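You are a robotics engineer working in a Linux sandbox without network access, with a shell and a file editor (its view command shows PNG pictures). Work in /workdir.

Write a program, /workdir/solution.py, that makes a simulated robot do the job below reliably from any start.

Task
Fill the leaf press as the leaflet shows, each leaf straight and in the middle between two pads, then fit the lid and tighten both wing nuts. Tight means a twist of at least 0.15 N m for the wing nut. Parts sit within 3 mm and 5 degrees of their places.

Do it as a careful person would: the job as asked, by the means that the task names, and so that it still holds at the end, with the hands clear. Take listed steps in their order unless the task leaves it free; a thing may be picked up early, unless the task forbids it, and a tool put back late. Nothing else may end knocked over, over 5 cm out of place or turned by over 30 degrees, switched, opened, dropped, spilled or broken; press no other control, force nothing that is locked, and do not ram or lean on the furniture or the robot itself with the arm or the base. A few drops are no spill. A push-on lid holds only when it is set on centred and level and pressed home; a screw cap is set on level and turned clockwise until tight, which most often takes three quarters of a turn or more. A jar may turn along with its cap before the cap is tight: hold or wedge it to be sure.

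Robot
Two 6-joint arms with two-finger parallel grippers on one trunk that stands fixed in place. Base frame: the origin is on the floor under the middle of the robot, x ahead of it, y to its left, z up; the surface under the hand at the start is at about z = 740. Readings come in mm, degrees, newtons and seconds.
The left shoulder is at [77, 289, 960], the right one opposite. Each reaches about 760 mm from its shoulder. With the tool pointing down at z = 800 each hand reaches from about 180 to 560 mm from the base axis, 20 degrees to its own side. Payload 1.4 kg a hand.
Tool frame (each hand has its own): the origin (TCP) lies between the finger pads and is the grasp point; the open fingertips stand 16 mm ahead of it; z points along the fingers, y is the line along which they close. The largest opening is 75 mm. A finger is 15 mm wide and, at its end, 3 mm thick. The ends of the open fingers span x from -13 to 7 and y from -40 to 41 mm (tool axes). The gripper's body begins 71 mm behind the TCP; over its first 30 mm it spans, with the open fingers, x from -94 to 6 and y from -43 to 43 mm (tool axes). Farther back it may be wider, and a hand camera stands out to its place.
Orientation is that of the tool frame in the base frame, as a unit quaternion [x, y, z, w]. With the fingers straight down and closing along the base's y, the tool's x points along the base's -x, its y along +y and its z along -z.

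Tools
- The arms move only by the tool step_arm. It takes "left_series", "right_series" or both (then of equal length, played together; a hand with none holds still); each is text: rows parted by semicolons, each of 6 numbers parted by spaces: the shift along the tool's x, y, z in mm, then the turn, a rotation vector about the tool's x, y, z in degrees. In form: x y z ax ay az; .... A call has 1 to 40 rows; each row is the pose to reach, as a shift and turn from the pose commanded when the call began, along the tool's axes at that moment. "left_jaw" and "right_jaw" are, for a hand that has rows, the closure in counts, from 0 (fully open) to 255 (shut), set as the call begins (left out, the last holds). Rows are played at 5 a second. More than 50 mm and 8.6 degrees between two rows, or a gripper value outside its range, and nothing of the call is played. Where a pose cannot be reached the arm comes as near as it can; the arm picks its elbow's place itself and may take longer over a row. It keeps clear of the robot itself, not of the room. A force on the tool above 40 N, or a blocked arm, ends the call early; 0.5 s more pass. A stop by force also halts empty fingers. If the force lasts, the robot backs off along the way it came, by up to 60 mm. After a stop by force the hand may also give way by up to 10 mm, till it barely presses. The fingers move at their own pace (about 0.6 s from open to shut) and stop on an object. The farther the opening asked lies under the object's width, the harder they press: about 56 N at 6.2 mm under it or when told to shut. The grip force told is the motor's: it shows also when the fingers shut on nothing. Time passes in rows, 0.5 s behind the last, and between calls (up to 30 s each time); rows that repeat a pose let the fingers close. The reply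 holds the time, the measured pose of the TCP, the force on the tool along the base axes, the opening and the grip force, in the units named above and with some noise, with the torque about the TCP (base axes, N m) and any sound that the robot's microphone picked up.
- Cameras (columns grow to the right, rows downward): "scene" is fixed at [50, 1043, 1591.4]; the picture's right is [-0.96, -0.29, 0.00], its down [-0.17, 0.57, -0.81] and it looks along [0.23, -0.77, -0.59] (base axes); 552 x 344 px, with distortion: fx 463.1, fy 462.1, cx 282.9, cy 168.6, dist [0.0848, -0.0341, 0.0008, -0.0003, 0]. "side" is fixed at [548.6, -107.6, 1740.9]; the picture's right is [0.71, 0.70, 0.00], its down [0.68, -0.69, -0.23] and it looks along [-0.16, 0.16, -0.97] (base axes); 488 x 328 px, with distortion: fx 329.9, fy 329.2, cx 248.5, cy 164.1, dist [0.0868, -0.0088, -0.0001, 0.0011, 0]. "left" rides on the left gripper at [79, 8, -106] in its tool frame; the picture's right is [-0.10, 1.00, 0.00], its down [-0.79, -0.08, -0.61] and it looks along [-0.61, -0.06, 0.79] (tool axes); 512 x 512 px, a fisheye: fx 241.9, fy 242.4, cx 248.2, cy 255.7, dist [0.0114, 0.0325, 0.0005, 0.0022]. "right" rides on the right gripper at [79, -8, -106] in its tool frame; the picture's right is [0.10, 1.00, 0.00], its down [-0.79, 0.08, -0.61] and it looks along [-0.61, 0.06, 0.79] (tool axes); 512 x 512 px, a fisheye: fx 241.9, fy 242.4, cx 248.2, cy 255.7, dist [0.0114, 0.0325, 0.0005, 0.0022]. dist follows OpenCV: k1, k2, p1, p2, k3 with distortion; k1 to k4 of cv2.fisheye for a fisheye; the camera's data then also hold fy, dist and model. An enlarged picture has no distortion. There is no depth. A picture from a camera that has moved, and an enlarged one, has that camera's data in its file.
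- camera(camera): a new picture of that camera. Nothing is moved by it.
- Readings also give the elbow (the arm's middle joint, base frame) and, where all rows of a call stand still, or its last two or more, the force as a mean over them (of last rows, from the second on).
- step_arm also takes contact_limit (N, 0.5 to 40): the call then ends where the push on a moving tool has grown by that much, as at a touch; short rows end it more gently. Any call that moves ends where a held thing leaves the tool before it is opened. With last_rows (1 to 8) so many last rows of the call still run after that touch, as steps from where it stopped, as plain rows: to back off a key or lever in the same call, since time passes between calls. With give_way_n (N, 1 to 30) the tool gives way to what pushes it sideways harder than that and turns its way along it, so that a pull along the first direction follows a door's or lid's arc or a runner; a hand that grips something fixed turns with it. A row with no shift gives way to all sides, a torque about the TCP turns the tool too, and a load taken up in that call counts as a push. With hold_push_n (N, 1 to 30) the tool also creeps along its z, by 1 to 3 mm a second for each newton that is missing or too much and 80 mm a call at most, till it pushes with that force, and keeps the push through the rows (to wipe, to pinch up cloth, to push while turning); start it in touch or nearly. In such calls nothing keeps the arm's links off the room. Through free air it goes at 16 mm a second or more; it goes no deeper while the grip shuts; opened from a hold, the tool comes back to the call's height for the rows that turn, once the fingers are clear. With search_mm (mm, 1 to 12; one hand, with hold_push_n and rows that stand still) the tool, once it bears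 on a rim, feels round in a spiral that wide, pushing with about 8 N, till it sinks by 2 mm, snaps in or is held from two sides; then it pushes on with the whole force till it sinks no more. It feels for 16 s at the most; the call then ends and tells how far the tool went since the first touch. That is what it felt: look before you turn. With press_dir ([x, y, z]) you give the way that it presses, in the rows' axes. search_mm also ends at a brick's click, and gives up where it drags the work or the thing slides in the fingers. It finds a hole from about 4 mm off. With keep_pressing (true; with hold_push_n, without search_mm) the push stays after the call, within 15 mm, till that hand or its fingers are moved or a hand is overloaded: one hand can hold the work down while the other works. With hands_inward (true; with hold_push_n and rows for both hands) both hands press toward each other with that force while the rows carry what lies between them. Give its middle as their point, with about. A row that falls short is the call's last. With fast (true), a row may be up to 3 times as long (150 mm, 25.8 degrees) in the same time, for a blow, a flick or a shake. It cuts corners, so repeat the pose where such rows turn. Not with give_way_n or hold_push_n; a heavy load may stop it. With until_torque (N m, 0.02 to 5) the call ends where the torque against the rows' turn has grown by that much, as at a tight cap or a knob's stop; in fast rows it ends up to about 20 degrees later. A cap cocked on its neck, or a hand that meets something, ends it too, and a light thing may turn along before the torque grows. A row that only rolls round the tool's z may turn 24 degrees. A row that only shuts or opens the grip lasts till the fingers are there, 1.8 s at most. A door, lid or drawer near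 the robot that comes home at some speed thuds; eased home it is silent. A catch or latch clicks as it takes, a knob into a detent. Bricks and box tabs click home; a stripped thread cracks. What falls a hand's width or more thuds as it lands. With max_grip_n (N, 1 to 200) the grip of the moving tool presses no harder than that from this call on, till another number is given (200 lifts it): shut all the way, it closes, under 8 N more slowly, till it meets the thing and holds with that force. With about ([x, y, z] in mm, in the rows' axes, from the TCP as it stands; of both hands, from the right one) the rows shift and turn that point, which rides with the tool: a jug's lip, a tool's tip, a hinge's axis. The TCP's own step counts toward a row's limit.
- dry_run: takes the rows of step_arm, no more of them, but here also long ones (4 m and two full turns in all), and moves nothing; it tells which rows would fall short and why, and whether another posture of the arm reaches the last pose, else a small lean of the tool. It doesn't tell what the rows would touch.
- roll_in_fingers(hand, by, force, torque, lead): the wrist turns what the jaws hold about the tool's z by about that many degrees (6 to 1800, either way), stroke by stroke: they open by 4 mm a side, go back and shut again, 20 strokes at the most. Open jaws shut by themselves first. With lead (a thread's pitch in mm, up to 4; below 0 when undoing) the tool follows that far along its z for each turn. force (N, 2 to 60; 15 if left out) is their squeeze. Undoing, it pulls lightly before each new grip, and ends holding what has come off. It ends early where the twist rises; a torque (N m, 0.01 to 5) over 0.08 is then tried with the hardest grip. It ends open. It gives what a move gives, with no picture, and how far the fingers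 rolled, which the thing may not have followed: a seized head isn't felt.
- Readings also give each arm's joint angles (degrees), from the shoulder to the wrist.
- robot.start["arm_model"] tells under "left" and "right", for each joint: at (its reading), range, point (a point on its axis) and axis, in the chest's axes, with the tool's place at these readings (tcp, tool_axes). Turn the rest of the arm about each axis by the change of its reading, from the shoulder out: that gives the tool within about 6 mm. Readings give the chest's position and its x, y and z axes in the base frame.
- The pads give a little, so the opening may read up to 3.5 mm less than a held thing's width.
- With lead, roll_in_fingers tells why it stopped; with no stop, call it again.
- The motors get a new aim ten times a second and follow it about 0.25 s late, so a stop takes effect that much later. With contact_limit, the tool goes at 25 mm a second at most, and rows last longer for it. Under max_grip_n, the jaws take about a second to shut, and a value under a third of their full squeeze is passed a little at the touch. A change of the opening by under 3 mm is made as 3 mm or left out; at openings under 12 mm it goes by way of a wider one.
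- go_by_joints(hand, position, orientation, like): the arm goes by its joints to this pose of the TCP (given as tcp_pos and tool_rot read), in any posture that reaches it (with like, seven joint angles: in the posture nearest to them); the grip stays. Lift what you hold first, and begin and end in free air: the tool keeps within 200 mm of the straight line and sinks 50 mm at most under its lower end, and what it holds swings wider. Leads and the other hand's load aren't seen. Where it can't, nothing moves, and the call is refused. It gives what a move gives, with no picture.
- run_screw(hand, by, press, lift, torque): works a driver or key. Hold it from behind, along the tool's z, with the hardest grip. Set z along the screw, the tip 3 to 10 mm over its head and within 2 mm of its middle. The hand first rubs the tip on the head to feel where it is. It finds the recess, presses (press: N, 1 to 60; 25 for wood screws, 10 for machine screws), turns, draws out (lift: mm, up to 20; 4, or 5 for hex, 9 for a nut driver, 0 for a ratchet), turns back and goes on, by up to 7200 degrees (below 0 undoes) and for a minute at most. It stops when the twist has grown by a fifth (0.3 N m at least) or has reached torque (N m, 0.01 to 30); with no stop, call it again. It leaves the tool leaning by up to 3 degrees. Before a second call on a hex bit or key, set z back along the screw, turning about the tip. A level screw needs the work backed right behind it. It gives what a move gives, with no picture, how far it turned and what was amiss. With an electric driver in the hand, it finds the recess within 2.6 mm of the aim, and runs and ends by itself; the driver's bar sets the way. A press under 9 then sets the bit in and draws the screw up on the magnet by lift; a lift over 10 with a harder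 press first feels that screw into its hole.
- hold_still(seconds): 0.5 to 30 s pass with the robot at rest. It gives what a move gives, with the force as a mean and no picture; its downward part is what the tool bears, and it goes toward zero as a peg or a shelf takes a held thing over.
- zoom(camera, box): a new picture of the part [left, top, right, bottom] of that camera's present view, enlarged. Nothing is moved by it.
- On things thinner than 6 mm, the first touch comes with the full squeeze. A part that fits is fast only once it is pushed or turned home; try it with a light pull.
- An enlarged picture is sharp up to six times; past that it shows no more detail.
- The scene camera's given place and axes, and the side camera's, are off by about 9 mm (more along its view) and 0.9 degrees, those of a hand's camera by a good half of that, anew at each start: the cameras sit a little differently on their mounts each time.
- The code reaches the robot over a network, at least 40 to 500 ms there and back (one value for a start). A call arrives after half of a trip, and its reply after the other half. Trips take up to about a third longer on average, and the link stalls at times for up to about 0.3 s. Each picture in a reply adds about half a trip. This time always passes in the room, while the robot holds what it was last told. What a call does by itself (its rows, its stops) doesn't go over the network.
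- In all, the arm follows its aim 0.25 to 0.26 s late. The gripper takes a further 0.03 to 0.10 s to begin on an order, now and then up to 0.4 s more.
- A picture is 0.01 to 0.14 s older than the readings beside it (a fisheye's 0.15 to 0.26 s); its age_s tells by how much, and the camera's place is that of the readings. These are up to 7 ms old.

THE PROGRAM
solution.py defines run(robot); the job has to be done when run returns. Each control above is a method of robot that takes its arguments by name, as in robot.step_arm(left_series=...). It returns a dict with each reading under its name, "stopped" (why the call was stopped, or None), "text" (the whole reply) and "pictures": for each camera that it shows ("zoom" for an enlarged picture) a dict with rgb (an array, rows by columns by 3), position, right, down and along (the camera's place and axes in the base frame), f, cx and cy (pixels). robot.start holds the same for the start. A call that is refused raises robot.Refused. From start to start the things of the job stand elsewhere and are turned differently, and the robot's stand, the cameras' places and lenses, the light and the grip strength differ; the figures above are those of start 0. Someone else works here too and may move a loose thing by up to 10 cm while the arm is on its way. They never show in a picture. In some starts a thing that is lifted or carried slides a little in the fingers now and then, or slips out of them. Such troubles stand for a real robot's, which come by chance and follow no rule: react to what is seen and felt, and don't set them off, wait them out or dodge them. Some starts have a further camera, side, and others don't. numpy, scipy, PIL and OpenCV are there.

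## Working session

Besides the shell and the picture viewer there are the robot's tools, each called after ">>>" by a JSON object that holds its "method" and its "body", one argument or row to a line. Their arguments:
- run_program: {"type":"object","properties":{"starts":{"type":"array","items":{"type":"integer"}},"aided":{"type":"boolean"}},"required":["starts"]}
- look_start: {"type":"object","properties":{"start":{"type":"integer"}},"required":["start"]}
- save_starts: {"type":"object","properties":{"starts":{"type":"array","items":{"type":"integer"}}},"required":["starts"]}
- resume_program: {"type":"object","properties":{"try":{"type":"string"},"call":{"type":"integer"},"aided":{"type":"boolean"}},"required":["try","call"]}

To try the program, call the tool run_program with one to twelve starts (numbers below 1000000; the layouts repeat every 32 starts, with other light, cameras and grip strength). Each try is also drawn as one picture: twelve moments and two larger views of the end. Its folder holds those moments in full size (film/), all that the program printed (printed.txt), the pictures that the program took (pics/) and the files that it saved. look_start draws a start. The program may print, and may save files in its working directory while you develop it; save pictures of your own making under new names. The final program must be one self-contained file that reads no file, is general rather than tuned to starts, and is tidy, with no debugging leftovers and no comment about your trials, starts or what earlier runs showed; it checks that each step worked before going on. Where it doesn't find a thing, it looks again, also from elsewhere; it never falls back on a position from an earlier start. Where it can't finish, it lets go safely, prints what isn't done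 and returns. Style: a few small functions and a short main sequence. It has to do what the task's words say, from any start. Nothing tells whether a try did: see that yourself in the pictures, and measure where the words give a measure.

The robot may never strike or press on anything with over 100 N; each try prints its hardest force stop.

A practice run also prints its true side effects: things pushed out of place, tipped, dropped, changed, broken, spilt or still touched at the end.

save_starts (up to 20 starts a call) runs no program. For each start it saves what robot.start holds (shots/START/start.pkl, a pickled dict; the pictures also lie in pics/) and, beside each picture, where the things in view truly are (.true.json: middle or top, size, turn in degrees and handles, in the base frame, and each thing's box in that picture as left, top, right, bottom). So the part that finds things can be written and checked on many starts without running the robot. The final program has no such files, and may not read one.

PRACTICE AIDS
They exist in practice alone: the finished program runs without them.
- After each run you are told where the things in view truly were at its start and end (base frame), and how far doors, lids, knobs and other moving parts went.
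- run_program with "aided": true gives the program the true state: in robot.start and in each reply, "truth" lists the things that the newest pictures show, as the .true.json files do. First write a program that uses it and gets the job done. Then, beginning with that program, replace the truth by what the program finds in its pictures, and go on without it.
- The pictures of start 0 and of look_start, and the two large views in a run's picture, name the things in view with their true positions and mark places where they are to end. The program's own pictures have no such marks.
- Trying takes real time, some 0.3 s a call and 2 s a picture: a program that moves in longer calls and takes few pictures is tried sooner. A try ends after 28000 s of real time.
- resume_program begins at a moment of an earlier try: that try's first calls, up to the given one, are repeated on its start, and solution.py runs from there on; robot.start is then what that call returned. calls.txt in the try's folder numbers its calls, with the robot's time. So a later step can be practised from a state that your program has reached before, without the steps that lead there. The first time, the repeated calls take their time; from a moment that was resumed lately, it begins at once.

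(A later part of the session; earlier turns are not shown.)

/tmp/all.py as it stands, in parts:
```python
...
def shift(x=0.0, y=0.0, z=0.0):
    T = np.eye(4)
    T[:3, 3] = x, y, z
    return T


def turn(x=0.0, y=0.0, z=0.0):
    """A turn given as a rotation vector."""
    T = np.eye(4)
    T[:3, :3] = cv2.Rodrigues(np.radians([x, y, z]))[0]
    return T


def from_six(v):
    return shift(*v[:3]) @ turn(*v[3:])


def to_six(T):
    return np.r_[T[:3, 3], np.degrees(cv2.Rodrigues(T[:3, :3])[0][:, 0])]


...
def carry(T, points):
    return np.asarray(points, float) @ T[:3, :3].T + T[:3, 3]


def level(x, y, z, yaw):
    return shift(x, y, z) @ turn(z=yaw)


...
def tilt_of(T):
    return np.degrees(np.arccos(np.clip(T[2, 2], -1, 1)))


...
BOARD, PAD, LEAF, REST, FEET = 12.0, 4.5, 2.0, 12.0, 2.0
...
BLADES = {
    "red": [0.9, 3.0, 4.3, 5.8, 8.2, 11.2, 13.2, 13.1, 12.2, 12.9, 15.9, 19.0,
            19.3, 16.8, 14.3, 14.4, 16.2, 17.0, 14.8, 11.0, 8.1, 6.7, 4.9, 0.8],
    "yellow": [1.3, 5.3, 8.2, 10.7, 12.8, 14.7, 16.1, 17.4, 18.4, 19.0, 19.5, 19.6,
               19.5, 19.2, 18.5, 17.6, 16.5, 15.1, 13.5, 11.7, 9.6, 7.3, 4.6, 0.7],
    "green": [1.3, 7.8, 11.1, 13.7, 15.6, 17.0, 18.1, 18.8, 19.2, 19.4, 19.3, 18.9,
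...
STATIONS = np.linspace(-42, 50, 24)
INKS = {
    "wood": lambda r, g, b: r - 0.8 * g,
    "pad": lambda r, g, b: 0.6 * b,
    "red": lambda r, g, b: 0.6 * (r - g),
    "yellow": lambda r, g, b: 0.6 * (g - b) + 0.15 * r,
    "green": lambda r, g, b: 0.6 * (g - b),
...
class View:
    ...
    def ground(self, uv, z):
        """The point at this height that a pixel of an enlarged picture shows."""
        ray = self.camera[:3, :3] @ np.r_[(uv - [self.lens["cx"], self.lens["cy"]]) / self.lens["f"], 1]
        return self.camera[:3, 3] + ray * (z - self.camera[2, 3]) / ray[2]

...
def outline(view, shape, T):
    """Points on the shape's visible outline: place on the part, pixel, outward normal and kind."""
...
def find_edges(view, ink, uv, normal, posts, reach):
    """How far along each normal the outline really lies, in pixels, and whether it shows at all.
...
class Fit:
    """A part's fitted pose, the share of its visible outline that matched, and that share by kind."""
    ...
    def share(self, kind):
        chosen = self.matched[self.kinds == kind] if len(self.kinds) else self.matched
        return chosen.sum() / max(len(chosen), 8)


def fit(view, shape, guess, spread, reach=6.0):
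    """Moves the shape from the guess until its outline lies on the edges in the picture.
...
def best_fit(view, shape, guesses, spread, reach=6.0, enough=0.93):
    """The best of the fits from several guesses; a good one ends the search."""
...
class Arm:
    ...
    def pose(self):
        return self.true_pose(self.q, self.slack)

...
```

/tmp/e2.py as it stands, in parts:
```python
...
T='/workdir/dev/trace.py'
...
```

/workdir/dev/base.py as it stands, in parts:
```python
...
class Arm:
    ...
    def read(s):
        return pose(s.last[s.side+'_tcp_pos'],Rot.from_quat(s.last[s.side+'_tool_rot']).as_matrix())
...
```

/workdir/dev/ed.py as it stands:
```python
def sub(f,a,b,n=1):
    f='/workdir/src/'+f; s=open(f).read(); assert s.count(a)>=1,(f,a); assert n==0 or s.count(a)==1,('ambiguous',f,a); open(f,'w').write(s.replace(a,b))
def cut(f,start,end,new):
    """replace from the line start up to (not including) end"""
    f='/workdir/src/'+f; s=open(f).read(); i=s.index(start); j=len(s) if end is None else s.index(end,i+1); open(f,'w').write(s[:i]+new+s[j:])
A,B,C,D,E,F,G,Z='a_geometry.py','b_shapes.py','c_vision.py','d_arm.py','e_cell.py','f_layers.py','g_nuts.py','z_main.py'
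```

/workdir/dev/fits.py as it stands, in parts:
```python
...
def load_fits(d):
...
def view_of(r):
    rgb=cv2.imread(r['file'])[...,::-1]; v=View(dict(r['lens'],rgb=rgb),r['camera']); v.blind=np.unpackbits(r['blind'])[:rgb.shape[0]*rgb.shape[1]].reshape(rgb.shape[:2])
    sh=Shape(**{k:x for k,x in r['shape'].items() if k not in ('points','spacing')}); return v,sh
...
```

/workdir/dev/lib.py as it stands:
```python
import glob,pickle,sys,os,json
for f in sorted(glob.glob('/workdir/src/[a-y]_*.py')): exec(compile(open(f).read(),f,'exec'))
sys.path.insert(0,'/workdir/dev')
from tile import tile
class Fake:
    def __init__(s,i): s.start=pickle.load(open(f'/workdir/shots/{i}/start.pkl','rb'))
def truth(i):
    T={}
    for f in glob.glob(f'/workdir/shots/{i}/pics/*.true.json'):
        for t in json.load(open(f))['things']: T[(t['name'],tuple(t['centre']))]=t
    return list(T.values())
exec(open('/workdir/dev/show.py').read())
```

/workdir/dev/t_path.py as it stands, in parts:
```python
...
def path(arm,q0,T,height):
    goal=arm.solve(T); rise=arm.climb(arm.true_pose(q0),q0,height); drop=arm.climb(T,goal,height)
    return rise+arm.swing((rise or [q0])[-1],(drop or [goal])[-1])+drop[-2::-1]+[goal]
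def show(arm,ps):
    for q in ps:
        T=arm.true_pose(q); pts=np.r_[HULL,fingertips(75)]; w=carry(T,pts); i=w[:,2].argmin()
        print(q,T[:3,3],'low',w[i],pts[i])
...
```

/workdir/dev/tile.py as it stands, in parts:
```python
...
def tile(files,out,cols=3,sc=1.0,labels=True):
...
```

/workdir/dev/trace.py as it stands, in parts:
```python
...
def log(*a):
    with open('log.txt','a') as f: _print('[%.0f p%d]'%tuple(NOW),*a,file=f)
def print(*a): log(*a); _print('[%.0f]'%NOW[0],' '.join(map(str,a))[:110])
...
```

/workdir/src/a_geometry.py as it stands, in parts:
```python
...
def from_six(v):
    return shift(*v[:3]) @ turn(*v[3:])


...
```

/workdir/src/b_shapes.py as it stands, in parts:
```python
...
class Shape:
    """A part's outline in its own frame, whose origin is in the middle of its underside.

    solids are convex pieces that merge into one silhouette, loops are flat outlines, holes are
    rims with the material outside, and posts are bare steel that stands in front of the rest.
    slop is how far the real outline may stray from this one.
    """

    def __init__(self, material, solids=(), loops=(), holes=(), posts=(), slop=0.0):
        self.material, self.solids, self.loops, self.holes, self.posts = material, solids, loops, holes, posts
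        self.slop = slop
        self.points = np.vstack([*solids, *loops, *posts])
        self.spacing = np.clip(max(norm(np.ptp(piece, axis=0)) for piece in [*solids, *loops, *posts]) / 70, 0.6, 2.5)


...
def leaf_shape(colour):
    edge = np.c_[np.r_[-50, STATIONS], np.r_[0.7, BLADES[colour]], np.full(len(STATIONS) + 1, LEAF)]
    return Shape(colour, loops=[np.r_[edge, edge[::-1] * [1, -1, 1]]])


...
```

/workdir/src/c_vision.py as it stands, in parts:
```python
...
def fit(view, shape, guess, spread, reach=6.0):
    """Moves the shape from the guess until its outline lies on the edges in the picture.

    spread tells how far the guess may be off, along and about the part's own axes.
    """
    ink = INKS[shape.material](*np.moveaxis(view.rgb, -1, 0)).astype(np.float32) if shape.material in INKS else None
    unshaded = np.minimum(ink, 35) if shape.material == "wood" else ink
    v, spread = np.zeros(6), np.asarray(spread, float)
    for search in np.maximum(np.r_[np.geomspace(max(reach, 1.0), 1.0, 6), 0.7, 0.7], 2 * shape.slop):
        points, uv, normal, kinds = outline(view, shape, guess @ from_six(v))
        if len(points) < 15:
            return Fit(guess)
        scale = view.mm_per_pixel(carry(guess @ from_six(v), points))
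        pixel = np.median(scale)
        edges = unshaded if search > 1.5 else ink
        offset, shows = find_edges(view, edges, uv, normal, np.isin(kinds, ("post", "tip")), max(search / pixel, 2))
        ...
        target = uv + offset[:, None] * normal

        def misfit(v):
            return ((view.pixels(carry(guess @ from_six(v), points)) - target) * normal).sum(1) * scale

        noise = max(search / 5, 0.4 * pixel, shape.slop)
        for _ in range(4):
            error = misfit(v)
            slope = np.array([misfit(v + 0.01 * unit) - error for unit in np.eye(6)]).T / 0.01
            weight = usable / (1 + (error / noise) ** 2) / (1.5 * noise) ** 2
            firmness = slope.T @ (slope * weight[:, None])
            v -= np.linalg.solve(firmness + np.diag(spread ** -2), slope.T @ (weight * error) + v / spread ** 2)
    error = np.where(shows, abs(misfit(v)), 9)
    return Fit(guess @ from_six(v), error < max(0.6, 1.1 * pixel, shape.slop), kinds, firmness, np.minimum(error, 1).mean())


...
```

View /workdir/view/t1.png

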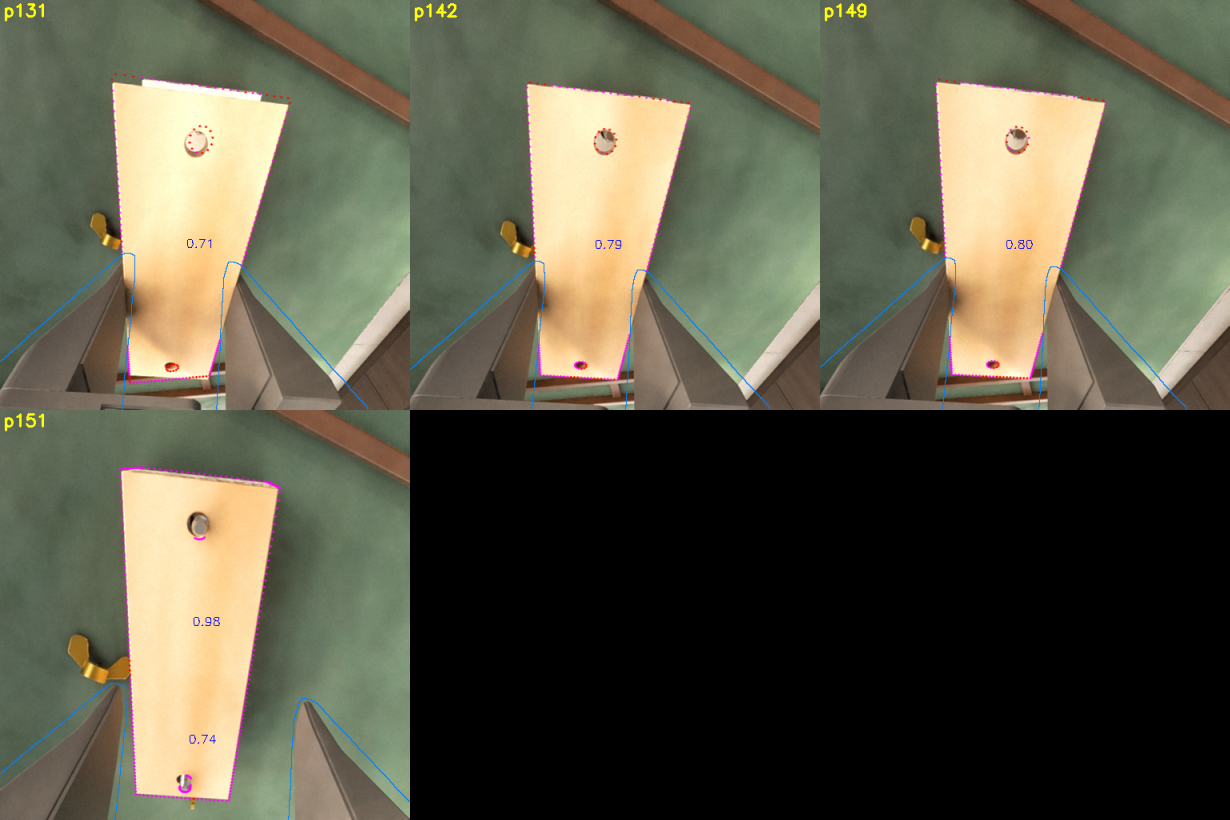

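```bash
cd /workdir; cat > /tmp/t.py <<'E'
__name__='x'
exec(open('/workdir/dev/fits.py').read())
import re
np.set_printoptions(suppress=True,linewidth=200,precision=2)
for d in sorted(glob.glob('runs/025_*')):
    if not os.path.exists(d+'/log.txt'): continue
    F,pics=load_fits(d)
    ns=[int(m[1]) for m in re.finditer(r' p(\d+)\] (?:TROUBLE in )?measure_load',open(d+'/log.txt').read())]
    for n in ns:
        rs=[r for r in F if r['n']==n and r['shape']['material']=='wood' and len(r['shape']['holes'])]
        if not rs: continue
        r=rs[0]; v,sh=view_of(r); T=r['guess']; out=[]
        for mat,ink in (('wood',None),('x',lambda r,g,b:0.6*(r-b)),('y',lambda r,g,b:r-0.5*g-0.5*b)):
            if ink: INKS[mat]=ink
            sh.material=mat
            guesses = [T @ shift(x) @ turn(y=pitch) for pitch in (0, -8, 8) for x in (0, -7, 7)]
            fits = best_fit(v, sh, [T], r['spread'], reach=1.2), best_fit(v, sh, guesses, r['spread'], reach=5)
            f = max(fits, key=lambda found: found.score + 0.4 * found.share("hole"))
            out.append('%.2f h%.2f %s'%(f.score,f.share('hole'),to_six(inv(T)@f.pose)[[0,1,2,4]].round(1)))
        print(d[-8:],n,' | '.join(out))
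E
python3 /tmp/t.py
```

```text
5_start0 129 1.00 h1.00 [-0.2  0.8  1.7  0.2] | 0.96 h0.75 [-0.2  0.7  1.7  0.3] | 1.00 h1.00 [-0.2  0.7  1.7  0.3]
5_start0 131 0.69 h0.17 [-0.1 -0.   0.4  0. ] | 0.71 h0.12 [ 0.1  0.   0.9 -0.7] | 0.69 h0.17 [ 0.1 -0.1  0.8 -0.7]
5_start0 140 1.00 h1.00 [-1.7 -0.1  0.3  0.2] | 0.99 h0.96 [-1.7 -0.2  0.3  0.2] | 0.99 h0.96 [-1.7 -0.2  0.3  0.2]
5_start0 142 0.79 h0.38 [-0.  -0.  -3.4 -2. ] | 0.79 h0.38 [ 0.3  0.2 -4.1 -2. ] | 0.78 h0.46 [ 0.2  0.2 -4.1 -1.9]
5_start0 147 1.00 h1.00 [0.2 0.4 1.8 0.5] | 0.99 h0.96 [0.2 0.3 1.8 0.5] | 0.99 h0.92 [0.2 0.3 1.8 0.5]
5_start0 149 0.80 h0.46 [-0.6 -0.1 -2.3 -0.9] | 0.74 h0.42 [ 0.1  0.2 -3.1 -1. ] | 0.73 h0.42 [ 0.1  0.3 -3.1 -1. ]
5_start0 150 0.96 h0.88 [ 0.7  0.1  0.  -0.6] | 0.93 h0.67 [ 0.7  0.4 -0.8 -1.3] | 0.94 h0.67 [ 0.6  0.5 -0.7 -1.3]
5_start1 123 1.00 h1.00 [ 0.3 -0.2  1.9 -0.4] | 1.00 h1.00 [ 0.3 -0.2  1.9 -0.5] | 1.00 h1.00 [ 0.3 -0.2  1.9 -0.5]
5_start1 125 0.99 h0.96 [-0.   0.2 -0.1  0. ] | 0.94 h0.58 [-0.  -0.1 -0.5  0.4] | 0.94 h0.62 [-0.  -0.1 -0.5  0.4]
5_start1 126 1.00 h1.00 [-0.  0.  0.  0.] | 0.94 h0.58 [-0.  -0.2 -0.3  0.3] | 0.94 h0.58 [ 0.  -0.2 -0.3  0.2]
_start10 134 0.99 h1.00 [ 1.4 -0.4  1.6 -0.1] | 0.96 h0.83 [ 1.5 -0.2  1.1 -0.4] | 0.95 h0.92 [ 1.4 -0.2  1.2 -0.4]
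_start10 136 0.94 h0.58 [-0.1 -0.   0.3  0.2] | 0.72 h0.42 [-0.1  0.1 -0.1 -0.3] | 0.74 h0.25 [-0.2  0.1  0.2 -0.1]
_start10 137 0.93 h0.54 [-0. -0.  0.  0.] | 0.83 h0.33 [ 0.   0.3 -0.7 -0.6] | 0.84 h0.38 [-0.   0.3 -0.5 -0.5]
5_start6 141 0.88 h0.21 [0.4 0.8 0.2 0. ] | 0.85 h0.00 [0.5 0.8 0.2 0. ] | 0.85 h0.00 [0.5 0.8 0.2 0.1]
5_start6 145 0.99 h0.92 [-0.4  0.3  0.8  0.7] | 0.91 h0.42 [-0.5  0.4  0.8  0.5] | 0.90 h0.33 [-0.5  0.4  0.8  0.5]
5_start6 147 0.97 h0.79 [ 0.1 -0.   0.   0.1] | 0.95 h0.67 [ 0.1  0.3 -0.4 -0.3] | 0.94 h0.62 [ 0.1  0.3 -0.3 -0.2]
5_start6 148 0.98 h0.88 [-0.3 -0.   0.1 -0.2] | 0.94 h0.58 [ 0.1  0.3 -0.4 -0.4] | 0.94 h0.58 [ 0.   0.3 -0.3 -0.3]
5_start8 170 1.00 h1.00 [ 0.7  3.  -0.3 -0. ] | 0.95 h0.75 [ 0.6  3.1 -0.2 -0. ] | 0.95 h0.75 [ 0.6  3.1 -0.2 -0. ]
5_start8 172 0.92 h0.75 [ 0.2  0.  -0.2 -0.1] | 0.84 h0.33 [ 0.2  0.1 -0.1 -0.2] | 0.80 h0.38 [ 0.2  0.1 -0.2 -0.1]
5_start8 173 0.95 h0.71 [-0.1  0.   0.1  0.1] | 0.91 h0.38 [-0.   0.2  0.  -0. ] | 0.90 h0.33 [-0.   0.2  0.   0. ]
```

```bash
cd /workdir; cat > /tmp/t2.py <<'E'
__name__='x'
exec(open('/workdir/dev/fits.py').read())
import re
np.set_printoptions(suppress=True,linewidth=200,precision=2)
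res={}
for d in sorted(glob.glob('runs/025_*')):
    if not os.path.exists(d+'/log.txt'): continue
    F,pics=load_fits(d)
    for m in re.finditer(r' p(\d+)\] misplaced (\w+) leaf',open(d+'/log.txt').read()):
        n=int(m[1]); r=[r for r in F if r['n']==n and r['shape']['material']==m[2]][0]; v,sh=view_of(r); T=r['guess']
        f=fit(v,sh,T@level(*(inv(T)@r['pose'])[:2,3],0,0),(5,5,.01,.01,.01,5),reach=2)
        ink=INKS[m[2]](*np.moveaxis(v.rgb,-1,0)).astype(np.float32)
        pts,uv,nm,k=outline(v,sh,f.pose); off,shows=find_edges(v,ink,uv,nm,k=='post',5)
        P=np.array([v.ground(u,f.pose[2,3]+LEAF) for u in uv+off[:,None]*nm]); P=carry(inv(f.pose),P)
        cam=(inv(f.pose)@v.camera)[:3,3]
        res.setdefault(m[2],[]).append((pts[shows],P[shows],cam))
        print(d[-8:],n,m[2],'cam',cam.round(),'free',to_six(inv(T)@r['pose']),'tied',to_six(inv(T)@f.pose)[[0,1,5]],'%.2f'%f.roughness)
for c,L in res.items():
    for sg in (-1,1):
        A=np.vstack([a for a,b,cam in L if np.sign(cam[0])==sg] or [np.zeros((0,3))]); B=np.vstack([b for a,b,cam in L if np.sign(cam[0])==sg] or [np.zeros((0,3))])
        if not len(A): continue
        dn=(abs(B[:,1])-abs(A[:,1]))-(B[:,0]-A[:,0])*(np.interp(A[:,0]+.3,STATIONS,BLADES[c])-np.interp(A[:,0]-.3,STATIONS,BLADES[c]))/.6
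        print(c,sg,np.array([np.median(dn[abs(A[:,0]-s)<2.5]) for s in np.r_[-47,STATIONS]]))
E
python3 /tmp/t2.py 2>&1 | grep -v Warn
```

```text
5_start0 76 red cam [106.   4. 157.] free [ 0.48 -0.92 -0.6  -0.33  0.04  0.16] tied [ 0.84 -0.89  0.16] 0.15
5_start0 96 yellow cam [ 99.   5. 159.] free [ 0.29 -0.54 -2.79 -0.44  1.26 -0.06] tied [ 1.74 -0.32 -0.06] 0.33
5_start0 113 green cam [ 92.   1. 157.] free [-0.27  0.63 -1.08 -0.07  0.4   0.33] tied [0.3  0.65 0.34] 0.13
5_start1 65 red cam [ 99.  11. 162.] free [-0.32 -0.77 -0.76 -0.48  0.17  0.06] tied [ 0.1  -0.72  0.1 ] 0.14
5_start1 86 yellow cam [ 74.   7. 176.] free [-0.26 -1.63 -2.23 -0.66  1.3   0.13] tied [ 0.57 -1.53  0.17] 0.28
5_start1 104 green cam [ 88.  11. 161.] free [ 0.21 -0.08 -0.33 -0.23  0.49 -0.09] tied [ 0.3  -0.05 -0.04] 0.10
_start10 71 red cam [-72. -10. 176.] free [ 0.87  0.66 -1.01  0.36 -0.37 -0.27] tied [ 0.4   0.61 -0.22] 0.16
_start10 101 yellow cam [-71.  -1. 180.] free [ 0.75  0.22 -2.2   0.12 -1.15  0.8 ] tied [0.09 0.17 0.75] 0.23
_start10 119 green cam [-82.  -5. 181.] free [-0.   -0.9  -0.04  0.5  -0.21  0.23] tied [-0.   -0.9   0.26] 0.11
_start29 67 red cam [-69.  -9. 174.] free [-0.72 -1.08 -1.23  0.8   0.01  0.01] tied [-1.34 -1.16  0.03] 0.18
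_start29 85 yellow cam [-74.  -8. 184.] free [-0.65 -0.43 -2.9   0.25 -1.07 -0.16] tied [-1.29 -0.79 -0.54] 0.37
_start29 102 green cam [-82. -11. 180.] free [-0.81  0.35 -0.39  0.57 -0.15  0.41] tied [-0.97  0.32  0.46] 0.11
5_start6 66 red cam [ 86.   8. 175.] free [ 1.03  0.05 -0.02 -0.97  0.3   0.12] tied [1.06 0.07 0.16] 0.16
5_start6 95 yellow cam [ 78.  -3. 179.] free [ 0.31  2.25 -1.4  -0.69  1.29  0.08] tied [0.74 2.23 0.06] 0.15
5_start6 106 yellow cam [-71.  16. 189.] free [ 0.57  1.77 -2.29  0.53 -1.15  0.24] tied [-0.06  1.97  0.15] 0.23
5_start6 126 green cam [ 92.   9. 168.] free [-0.7  -1.36  0.35 -0.45  0.29 -0.16] tied [-0.98 -1.38 -0.1 ] 0.14
5_start8 66 red cam [-78.  -2. 175.] free [-0.9  -2.6  -0.63  0.07 -0.3  -0.39] tied [-1.18 -2.61 -0.38] 0.15
5_start8 74 red cam [ 80.  -6. 179.] free [ 0.03  0.03 -0.72  0.03  0.48 -0.39] tied [ 0.32  0.01 -0.41] 0.16
5_start8 92 yellow cam [-78.  -3. 181.] free [-0.47 -2.52 -2.3   0.11 -1.25  0.38] tied [-1.28 -2.54  0.38] 0.24
5_start8 99 yellow cam [ 75.  -7. 181.] free [ 0.7   0.37 -2.45 -0.42  1.67  0.03] tied [ 1.56  0.32 -0.01] 0.28
5_start8 119 green cam [-90.  -1. 178.] free [ 0.66  0.42 -0.25  0.48 -0.12  0.51] tied [0.56 0.41 0.53] 0.11
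red -1 [ 0.08  0.06  0.02 -0.09 -0.32 -0.36 -0.15  0.01  0.02 -0.16 -0.22 -0.05  0.04  0.07 -0.04 -0.27 -0.13 -0.06  0.01 -0.05 -0.18 -0.19 -0.09  0.07  0.14]
red 1 [ 0.19  0.21  0.09 -0.03 -0.28 -0.31 -0.08  0.06 -0.02 -0.14 -0.18 -0.01  0.05  0.04 -0.02 -0.23 -0.17 -0.04  0.06 -0.02 -0.14 -0.12 -0.07  0.1   0.25]
yellow -1 [-0.09 -0.19 -0.05 -0.13 -0.19 -0.21 -0.24 -0.2  -0.17 -0.18 -0.19 -0.16 -0.17 -0.13 -0.22 -0.18 -0.24 -0.23 -0.23 -0.28 -0.25 -0.27 -0.26 -0.17  0.05]
yellow 1 [ 0.08 -0.06 -0.06 -0.15 -0.17 -0.23 -0.25 -0.2  -0.15 -0.18 -0.14 -0.19 -0.16 -0.17 -0.21 -0.23 -0.22 -0.21 -0.25 -0.26 -0.26 -0.24 -0.24 -0.08  0.05]
green -1 [-0.04 -0.23  0.2  -0.06 -0.07 -0.1  -0.04  0.    0.    0.09 -0.    0.15  0.08  0.11  0.07  0.03 -0.    0.02  0.03 -0.02 -0.05 -0.04 -0.07 -0.03  0.17]
green 1 [ 0.09 -0.11  0.07  0.02 -0.11 -0.1  -0.06 -0.05 -0.04  0.02  0.01  0.05  0.13  0.13  0.11  0.04 -0.03 -0.01  0.01 -0.05 -0.06 -0.02 -0.03  0.03  0.25]
```

```bash
cd /workdir; cat > /tmp/t.py <<'E'
__name__='x'
exec(open('/workdir/dev/fits.py').read())
np.set_printoptions(suppress=True,linewidth=200,precision=2)
F,pics=load_fits('runs/025_start0'); ims=[]
INKS['x']=lambda r,g,b:0.6*(r-b)
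for n in (131,142):
    r=[r for r in F if r['n']==n and r['shape']['material']=='wood' and len(r['shape']['holes'])][0]; v,sh=view_of(r); T=r['guess']
    print(v.rgb.shape, r['spread'])
    for mat in ('wood','x'):
        sh.material=mat; fs=[]
        for z in (0,-3,-6,-9):
            for p in (0,-3,3):
                f=fit(v,sh,T@shift(z=z)@turn(y=p),r['spread'],reach=2.5); fs.append(f)
        f=max(fs,key=lambda f:f.score); print(n,mat,f.score,f.share('hole'),to_six(inv(T)@f.pose))
        ims.append(show(v,sh,f,None))
tile(ims,'/workdir/view/t.png',2,1.2)
E
python3 /tmp/t.py
```

```text
(512, 512, 3) (8, 3, 5, 4, 10, 4)
131 wood 0.7142857142857143 0.041666666666666664 [-0.07 -0.65  2.09 -8.15  0.13 -0.03]
131 x 0.7096774193548387 0.0 [-0.03 -0.31  1.67 -8.97  0.02 -0.07]
(512, 512, 3) (8, 3, 5, 4, 10, 4)
142 wood 0.810126582278481 0.375 [-0.03 -0.01 -3.35 -0.02 -2.    0.08]
142 x 0.7791411042944786 0.375 [ 0.3   0.22 -4.11 -1.33 -2.02 -0.03]
```

View /workdir/view/t.png

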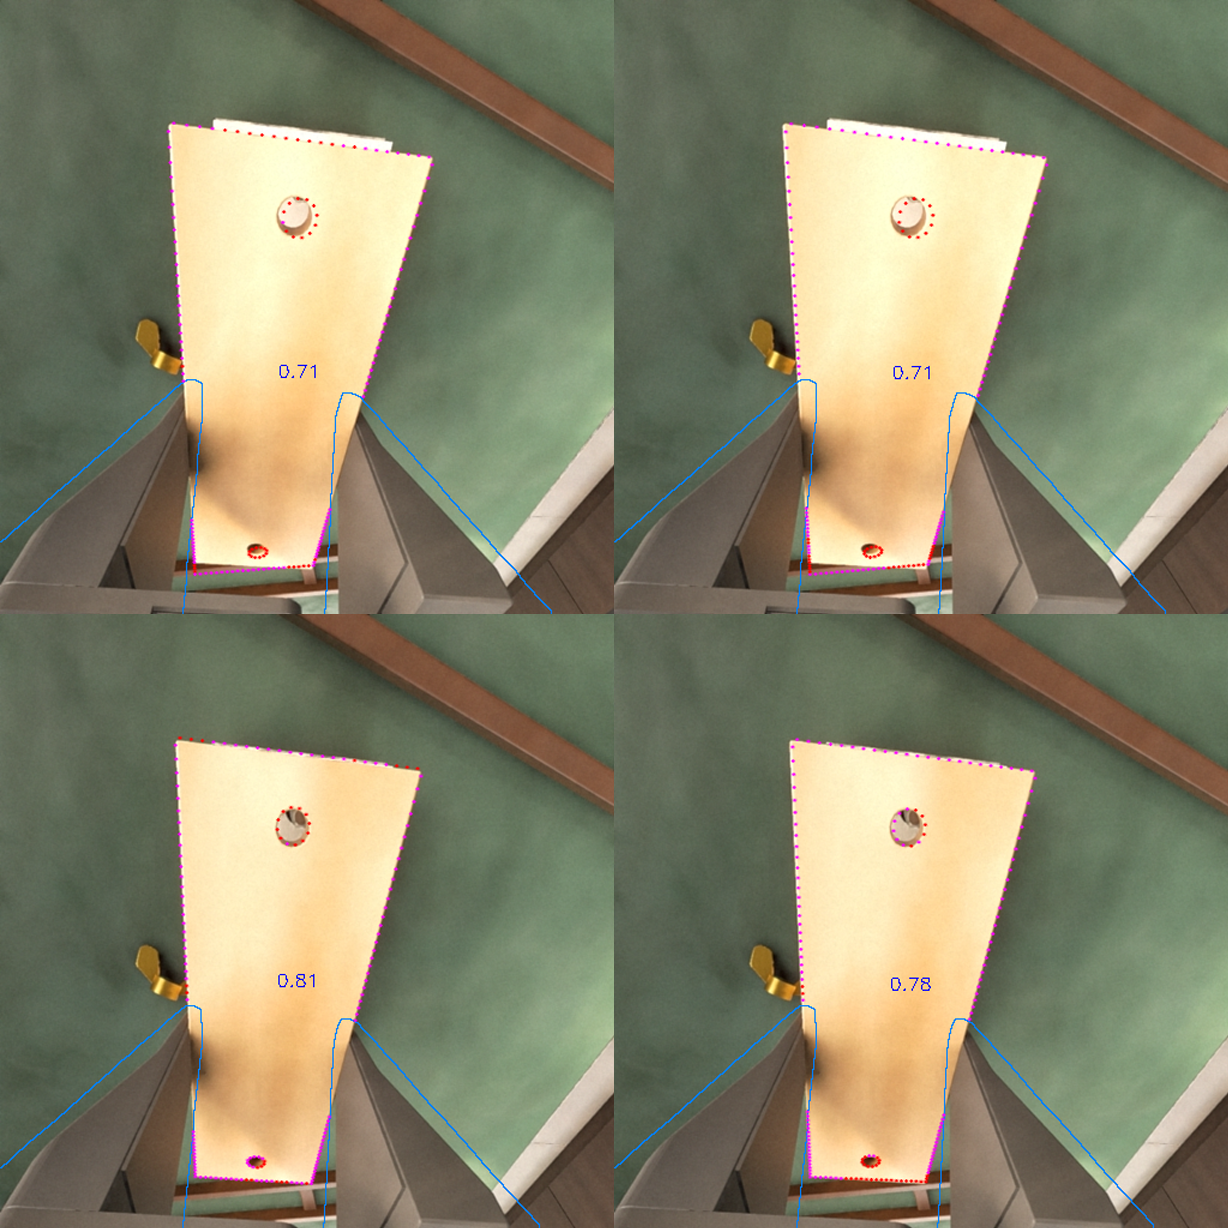

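```bash
cd /workdir; cat > /tmp/e.py <<'E'
exec(open('/workdir/dev/ed.py').read())
sub(B,'''    slop is how far the real outline may stray from this one.
''','''    slop is how far the real outline may stray from this one, and bloom how far glare may swell or shrink it.
''')
sub(B,'posts=(), slop=0.0):','posts=(), slop=0.0, bloom=0.001):')
sub(B,'        self.slop = slop\n','        self.slop, self.bloom = slop, bloom\n')
sub(B,'loops=[np.r_[edge, edge[::-1] * [1, -1, 1]]])','loops=[np.r_[edge, edge[::-1] * [1, -1, 1]]], bloom=0.3)')
sub(A,'return shift(*v[:3]) @ turn(*v[3:])','return shift(*v[:3]) @ turn(*v[3:6])')
sub(C,'v, spread = np.zeros(6), np.asarray(spread, float)','v, spread = np.zeros(7), np.r_[spread, shape.bloom]')
sub(C,'- target) * normal).sum(1) * scale','- target) * normal).sum(1) * scale + v[6]')
sub(C,'for unit in np.eye(6)]).T / 0.01','for unit in np.eye(7)]).T / 0.01')
sub(C,'''    return Fit(guess @ from_six(v), error < max(0.6, 1.1 * pixel, shape.slop), kinds, firmness, np.minimum(error, 1).mean())''',
'''    matched = error < max(0.6, 1.1 * pixel, shape.slop)
    return Fit(guess @ from_six(v), matched, kinds, firmness[:6, :6], np.minimum(error, 1).mean())''')
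E
python3 /tmp/e.py; cat > /tmp/t2.py <<'E'
__name__='x'
exec(open('/workdir/dev/fits.py').read())
import re
np.set_printoptions(suppress=True,linewidth=200,precision=2)
res={}
for d in sorted(glob.glob('runs/025_*')):
    if not os.path.exists(d+'/log.txt'): continue
    F,pics=load_fits(d); log=open(d+'/log.txt').read()
    for m in re.finditer(r' p(\d+)\] misplaced (\w+) leaf',log):
        n=int(m[1]); r=[r for r in F if r['n']==n and r['shape']['material']==m[2]][0]; v,sh=view_of(r); T=r['guess']
        for b in (.001,.3):
            sh.bloom=b; f=fit(v,sh,r['pose'],r['spread'],reach=2); res.setdefault(('pad',m[2],b),[]).append(to_six(inv(T)@f.pose)[2:5]*[1,1,np.sign((inv(T)@v.camera)[0,3])])
    for m in re.finditer(r' p(\d+)\] pick (\w+) leaf',log):
        n=int(m[1]); out={}
        for k in (0,1,2,3):
            rs=[r for r in F if r['n']==n+k and r['shape']['material']==m[2]]
            if not rs: continue
            r=max(rs,key=lambda r:r['score']); v,sh=view_of(r)
            for b in (.001,.3):
                sh.bloom=b; f=fit(v,sh,r['pose'],r['spread'],reach=2); out[k,b]=inv(v.camera)@f.pose
                if k==0 and f.pose[2,3]<757: res.setdefault(('rest',m[2],b),[]).append([f.pose[2,3]-752,tilt_of(f.pose),0])
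        for b in (.001,.3):
            if (3,b) in out and (1,b) in out: res.setdefault(('hand',m[2],b),[]).append(to_six(inv(out[1,b])@out[3,b])[2:5])
for k in sorted(res): print(k,len(res[k]),np.median(res[k],0),np.std(res[k],0))
E
python3 /tmp/t2.py 2>&1 | grep -v Warn
```

```text
('hand', 'green', 0.001) 6 [-1.03  0.58 -0.1 ] [0.32 0.85 0.31]
('hand', 'green', 0.3) 6 [-1.2   0.63 -0.04] [0.22 0.79 0.37]
('hand', 'red', 0.001) 8 [-1.18  0.25 -0.04] [0.4  0.41 0.34]
('hand', 'red', 0.3) 8 [-0.59  0.37  0.04] [0.35 0.46 0.24]
('hand', 'yellow', 0.001) 9 [-1.61  1.54 -0.22] [1.   2.68 0.67]
('hand', 'yellow', 0.3) 9 [-2.01  1.52 -0.  ] [0.85 2.86 0.64]
('pad', 'green', 0.001) 6 [-0.39  0.23  0.29] [0.42 0.51 0.15]
('pad', 'green', 0.3) 6 [0.39 0.28 0.14] [0.62 0.49 0.23]
('pad', 'red', 0.001) 7 [-0.78  0.01  0.32] [0.36 0.61 0.17]
('pad', 'red', 0.3) 7 [-1.48  0.06  0.45] [0.4  0.58 0.17]
('pad', 'yellow', 0.001) 8 [-2.37 -0.14  1.34] [0.42 0.59 0.21]
('pad', 'yellow', 0.3) 8 [-1.39 -0.16  1.11] [0.76 0.56 0.34]
('rest', 'green', 0.001) 6 [0.01 0.8  0.  ] [0.61 0.27 0.  ]
('rest', 'green', 0.3) 6 [0.67 0.94 0.  ] [0.5  0.37 0.  ]
('rest', 'red', 0.001) 8 [-1.02  0.7   0.  ] [0.61 0.47 0.  ]
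('rest', 'red', 0.3) 8 [-3.12  0.94  0.  ] [0.48 0.3  0.  ]
('rest', 'yellow', 0.001) 8 [-3.3   1.14  0.  ] [0.84 0.27 0.  ]
('rest', 'yellow', 0.3) 8 [-2.29  0.86  0.  ] [0.77 0.33 0.  ]
```

```bash
cd /workdir && wc -l src/*.py && cat dev/mk.sh && cat src/a_geometry.py src/b_shapes.py
```

```text
  103 src/a_geometry.py
  148 src/b_shapes.py
  347 src/c_vision.py
  385 src/d_arm.py
  195 src/e_cell.py
  327 src/f_layers.py
  362 src/g_nuts.py
   30 src/z_main.py
 1897 total
#!/bin/bash
cd /workdir; cat src/[a-y]_*.py "$@" > solution.py; python3 -m py_compile solution.py && rm -rf __pycache__
"""Fills a leaf press with pads and leaves, fits the lid and tightens both wing nuts.

Lengths are in mm and angles in degrees unless a name says otherwise. Poses are 4 x 4 matrices.
The arms' readings are only roughly true, so every grasp and every placing is measured with the
hand's camera, by fitting the known outline of the part to an enlarged picture.
"""
from contextlib import suppress
from itertools import product

import cv2
import numpy as np
from numpy.linalg import inv, norm
from scipy.spatial.transform import Rotation

TABLE = 740.0
UP = np.array([0.0, 0.0, 1.0])


class Trouble(Exception):
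    """A step did not work out."""


# ---------------------------------------------------------------- geometry

def shift(x=0.0, y=0.0, z=0.0):
    T = np.eye(4)
    T[:3, 3] = x, y, z
    return T


def turn(x=0.0, y=0.0, z=0.0):
    """A turn given as a rotation vector."""
    T = np.eye(4)
    T[:3, :3] = cv2.Rodrigues(np.radians([x, y, z]))[0]
    return T


def from_six(v):
    return shift(*v[:3]) @ turn(*v[3:6])


def to_six(T):
    return np.r_[T[:3, 3], np.degrees(cv2.Rodrigues(T[:3, :3])[0][:, 0])]


def frame(origin, axes):
    T = shift(*origin)
    T[:3, :3] = Rotation.from_matrix(np.array(axes).T).as_matrix()
    return T


def carry(T, points):
    return np.asarray(points, float) @ T[:3, :3].T + T[:3, 3]


def level(x, y, z, yaw):
    return shift(x, y, z) @ turn(z=yaw)


def yaw_of(T):
    return np.degrees(np.arctan2(T[1, 0], T[0, 0]))


def tilt_of(T):
    return np.degrees(np.arccos(np.clip(T[2, 2], -1, 1)))


def flattened(T, pivot=np.zeros(3), height=None):
    """The level pose that leaves a point of the part where T has it, or puts it at the given height."""
    x, y, z = carry(T, pivot)
    return level(x, y, z if height is None else height, yaw_of(T)) @ shift(*-pivot)


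def wrap(angle, period=360):
    return (angle + period / 2) % period - period / 2


def apart(A, B):
    """Level distance between two poses."""
    return norm(A[:2, 3] - B[:2, 3])


def between(A, B, share):
    v = to_six(inv(A) @ B)
    return A @ from_six(v * share)


def box(x, y, low, high):
    return np.array([[i * x, j * y, z] for i in (-1, 1) for j in (-1, 1) for z in (low, high)], float)


def circle(x, radius, z, count=20):
    a = np.linspace(0, 2 * np.pi, count, endpoint=False)
    return np.c_[x + radius * np.cos(a), radius * np.sin(a), np.full(count, z)]


def cylinder(x, radius, low, high):
    return np.r_[circle(x, radius, low), circle(x, radius, high)]


def rectangle(x, y, z):
    return np.array([[x, y, z], [-x, y, z], [-x, -y, z], [x, -y, z]], float)

# ---------------------------------------------------------------- what the parts look like

HALF_LENGTH, HALF_WIDTH = 80.0, 28.0
BOLT_X, BOLT_RADIUS, BOLT_TOP, CHAMFER, HOLE_RADIUS = 66.0, 3.0, 56.2, 0.6, 4.0
ENDS = (-BOLT_X, BOLT_X)
BOARD, PAD, LEAF, REST, FEET = 12.0, 4.5, 2.0, 12.0, 2.0
FULL = 2 * BOARD + 4 * PAD + 3 * LEAF
HUB_RADIUS, HUB_HEIGHT, WING_HALF = 7.5, 8.5, 1.4
WING = [(5.9, 2.2), (17.4, 7.8), (18.3, 9.2), (19.5, 17.2), (17.5, 20.1), (11.3, 20.1), (5.2, 8.1)]
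NUT_ON_SIDE = 116.0
NUT_LOOKS = 0.98
"""Shiny brass loses its very edge in a picture, so a nut looks this much smaller."""
TIP = 16.0
BLADES = {
    "red": [0.9, 3.0, 4.3, 5.8, 8.2, 11.2, 13.2, 13.1, 12.2, 12.9, 15.9, 19.0,
            19.3, 16.8, 14.3, 14.4, 16.2, 17.0, 14.8, 11.0, 8.1, 6.7, 4.9, 0.8],
    "yellow": [1.3, 5.3, 8.2, 10.7, 12.8, 14.7, 16.1, 17.4, 18.4, 19.0, 19.5, 19.6,
               19.5, 19.2, 18.5, 17.6, 16.5, 15.1, 13.5, 11.7, 9.6, 7.3, 4.6, 0.7],
    "green": [1.3, 7.8, 11.1, 13.7, 15.6, 17.0, 18.1, 18.8, 19.2, 19.4, 19.3, 18.9,
              18.4, 17.7, 16.8, 15.8, 14.5, 13.1, 11.6, 9.9, 8.1, 6.1, 3.9, 0.6],
}
"""Half widths of each leaf from stem to tip, at the stations below."""
STATIONS = np.linspace(-42, 50, 24)

INKS = {
    "wood": lambda r, g, b: r - 0.8 * g,
    "pad": lambda r, g, b: 0.6 * b,
    "red": lambda r, g, b: 0.6 * (r - g),
    "yellow": lambda r, g, b: 0.6 * (g - b) + 0.15 * r,
    "green": lambda r, g, b: 0.6 * (g - b),
    "brass": lambda r, g, b: 120 * np.clip((r - b) / (np.maximum(r, g) + 20), 0.05, 0.62),
}
"""For each material, a mix of the colour channels that drops where its outline is left."""


def colour_mask(material, rgb):
    """Which pixels have the material's colour."""
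    r, g, b = np.moveaxis(rgb, -1, 0)
    value = np.maximum(rgb.max(-1), 1)
    red, yellow = (r - g) / value, (g - b) / value
    table = (red < -0.035) & (yellow > 0.03) & (yellow < 0.33)
    if material == "table":
        return table
    if material == "wood":
        return (red > 0.005) & (red < 0.33) & (yellow > 0.075) & (yellow < 0.4) & (value > 105)
    if material == "pad":
        return (abs(red) < 0.1) & (abs(yellow) < 0.11) & (red + yellow < 0.17) & (value > 110) & ~table
    if material == "red":
        return (red > 0.33) & (yellow < 0.36 * red) & (value > 90)
    if material == "yellow":
        bleached = (value > 210) & (red > -0.06) & (yellow > 0.14 + 1.3 * np.maximum(red, 0))
        return bleached | (red > 0) & (red < 0.33) & (yellow > 0.36) & (value > 120)
    if material == "green":
        return (red < -0.1) & (yellow > np.where(value > 215, 0.25, 0.34)) & (value > 70)
    return (red > -0.08) & (red < 0.45) & (red + yellow > 0.36) & (yellow > 0.24) & (value > 20)


class Shape:
    """A part's outline in its own frame, whose origin is in the middle of its underside.

    solids are convex pieces that merge into one silhouette, loops are flat outlines, holes are
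    rims with the material outside, and posts are bare steel that stands in front of the rest.
    slop is how far the real outline may stray from this one, and bloom how far glare may swell or shrink it.
    """

    def __init__(self, material, solids=(), loops=(), holes=(), posts=(), slop=0.0, bloom=0.001):
        self.material, self.solids, self.loops, self.holes, self.posts = material, solids, loops, holes, posts
        self.slop, self.bloom = slop, bloom
        self.points = np.vstack([*solids, *loops, *posts])
        self.spacing = np.clip(max(norm(np.ptp(piece, axis=0)) for piece in [*solids, *loops, *posts]) / 70, 0.6, 2.5)


def bolts(height, ends=ENDS):
    """What stands out of a press that is filled to this height."""
    return [np.r_[cylinder(x, BOLT_RADIUS, height, BOLT_TOP - CHAMFER), circle(x, BOLT_RADIUS - CHAMFER, BOLT_TOP)]
            for x in ends]


def top_shape(height):
    """A press that is filled to this height. Its layers have some play on the bolts."""
    if height == BOARD:
        return Shape("wood", solids=[box(HALF_LENGTH, HALF_WIDTH, 0, BOARD)], posts=bolts(BOARD))
    if height < FULL:
        return Shape("pad", loops=[rectangle(HALF_LENGTH, HALF_WIDTH, height)], slop=1.6)
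    return Shape("wood", solids=[box(HALF_LENGTH, HALF_WIDTH, 0, FULL)], slop=1.6)


def rims(z):
    return [circle(x, HOLE_RADIUS, z) for x in ENDS]


def leaf_shape(colour):
    edge = np.c_[np.r_[-50, STATIONS], np.r_[0.7, BLADES[colour]], np.full(len(STATIONS) + 1, LEAF)]
    return Shape(colour, loops=[np.r_[edge, edge[::-1] * [1, -1, 1]]], bloom=0.3)


def nut_shape(T=np.eye(4)):
    wing = np.array([[x, y, z] for x, z in WING for y in (-WING_HALF, WING_HALF)])
    pieces = cylinder(0, HUB_RADIUS, 0, HUB_HEIGHT), wing, wing * [-1, 1, 1]
    return Shape("brass", solids=[carry(T, NUT_LOOKS * piece) for piece in pieces])


def finger_outline(width, sign):
    """The end of one finger as the hand's camera sees it, in the tool frame."""
    edge = [(-17, 0, 0.5), (-5.5, 0, 15.8), (5, 0, 15.8), (6, 1.6, 16), (6, 3, 14.2), (6, 5, 2.5), (6, 7.3, -10)]
    return (np.array(edge) + [0, width / 2, 0]) * [1, sign, 1]


def finger_solid(width, sign):
    corners = [(-5.5, 0, 16), (6, 0, 16), (6, 3, 15), (-5.5, 3, 16),
               (6, 0, -71), (6, 34, -71), (-94, 0, -71), (-94, 12, -71)]
    return (np.array(corners) + [0, width / 2, 0]) * [1, sign, 1]


def fingertips(width):
    return box(5.75, width / 2 + 1.5, TIP, TIP)


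def lowest(T, points):
    return carry(T, points)[:, 2].min()


PALM = box(50, 50, -160, -71) + [-44, 0, 0]
HULL = np.array([(x, y, z) for y in (-45, -15, 15, 45) for x, z in
                 [(-60, -28), (-91, -46), (-94, -100), (-94, -150), (-94, -210), (-45, -71), (6, -71), (6, -150)]]
                + [(x, y, z) for y in (-18, 18) for x, z in [(45, -95), (89, -96), (104, -116)]], float)
"""Points on the gripper's body, wrist and camera, in the tool frame."""


class Kind:
    """One sort of flat part: how it looks, how it is held, and on which side to look for it first."""

    def __init__(self, name, shape, thickness, width, squeeze, depth, side):
        self.name, self.shape, self.thickness, self.side = name, shape, thickness, side
        self.width, self.squeeze, self.depth = width, squeeze, depth
        self.is_leaf = shape.material in BLADES
        self.corners = shape.loops[0] if self.is_leaf else rectangle(HALF_LENGTH, HALF_WIDTH, 0)


BASE = Kind("press base", top_shape(BOARD), BOARD, 56, squeeze=30, depth=0.5, side=0)
LID = Kind("lid", Shape("wood", solids=[box(HALF_LENGTH, HALF_WIDTH, 0, BOARD)], holes=rims(BOARD)),
           BOARD, 56, squeeze=30, depth=2, side=-1)
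BLOTTER = Kind("pad", Shape("pad", loops=[rectangle(HALF_LENGTH, HALF_WIDTH, PAD)], holes=rims(PAD)),
               PAD, 56, squeeze=15, depth=7, side=1)
RED, YELLOW, GREEN = (Kind(colour + " leaf", leaf_shape(colour), LEAF, 40, squeeze=6, depth=7, side=-1)
                      for colour in BLADES)
LAYERS = [BLOTTER, RED, BLOTTER, YELLOW, BLOTTER, GREEN, BLOTTER, LID]
NUT = nut_shape()
```

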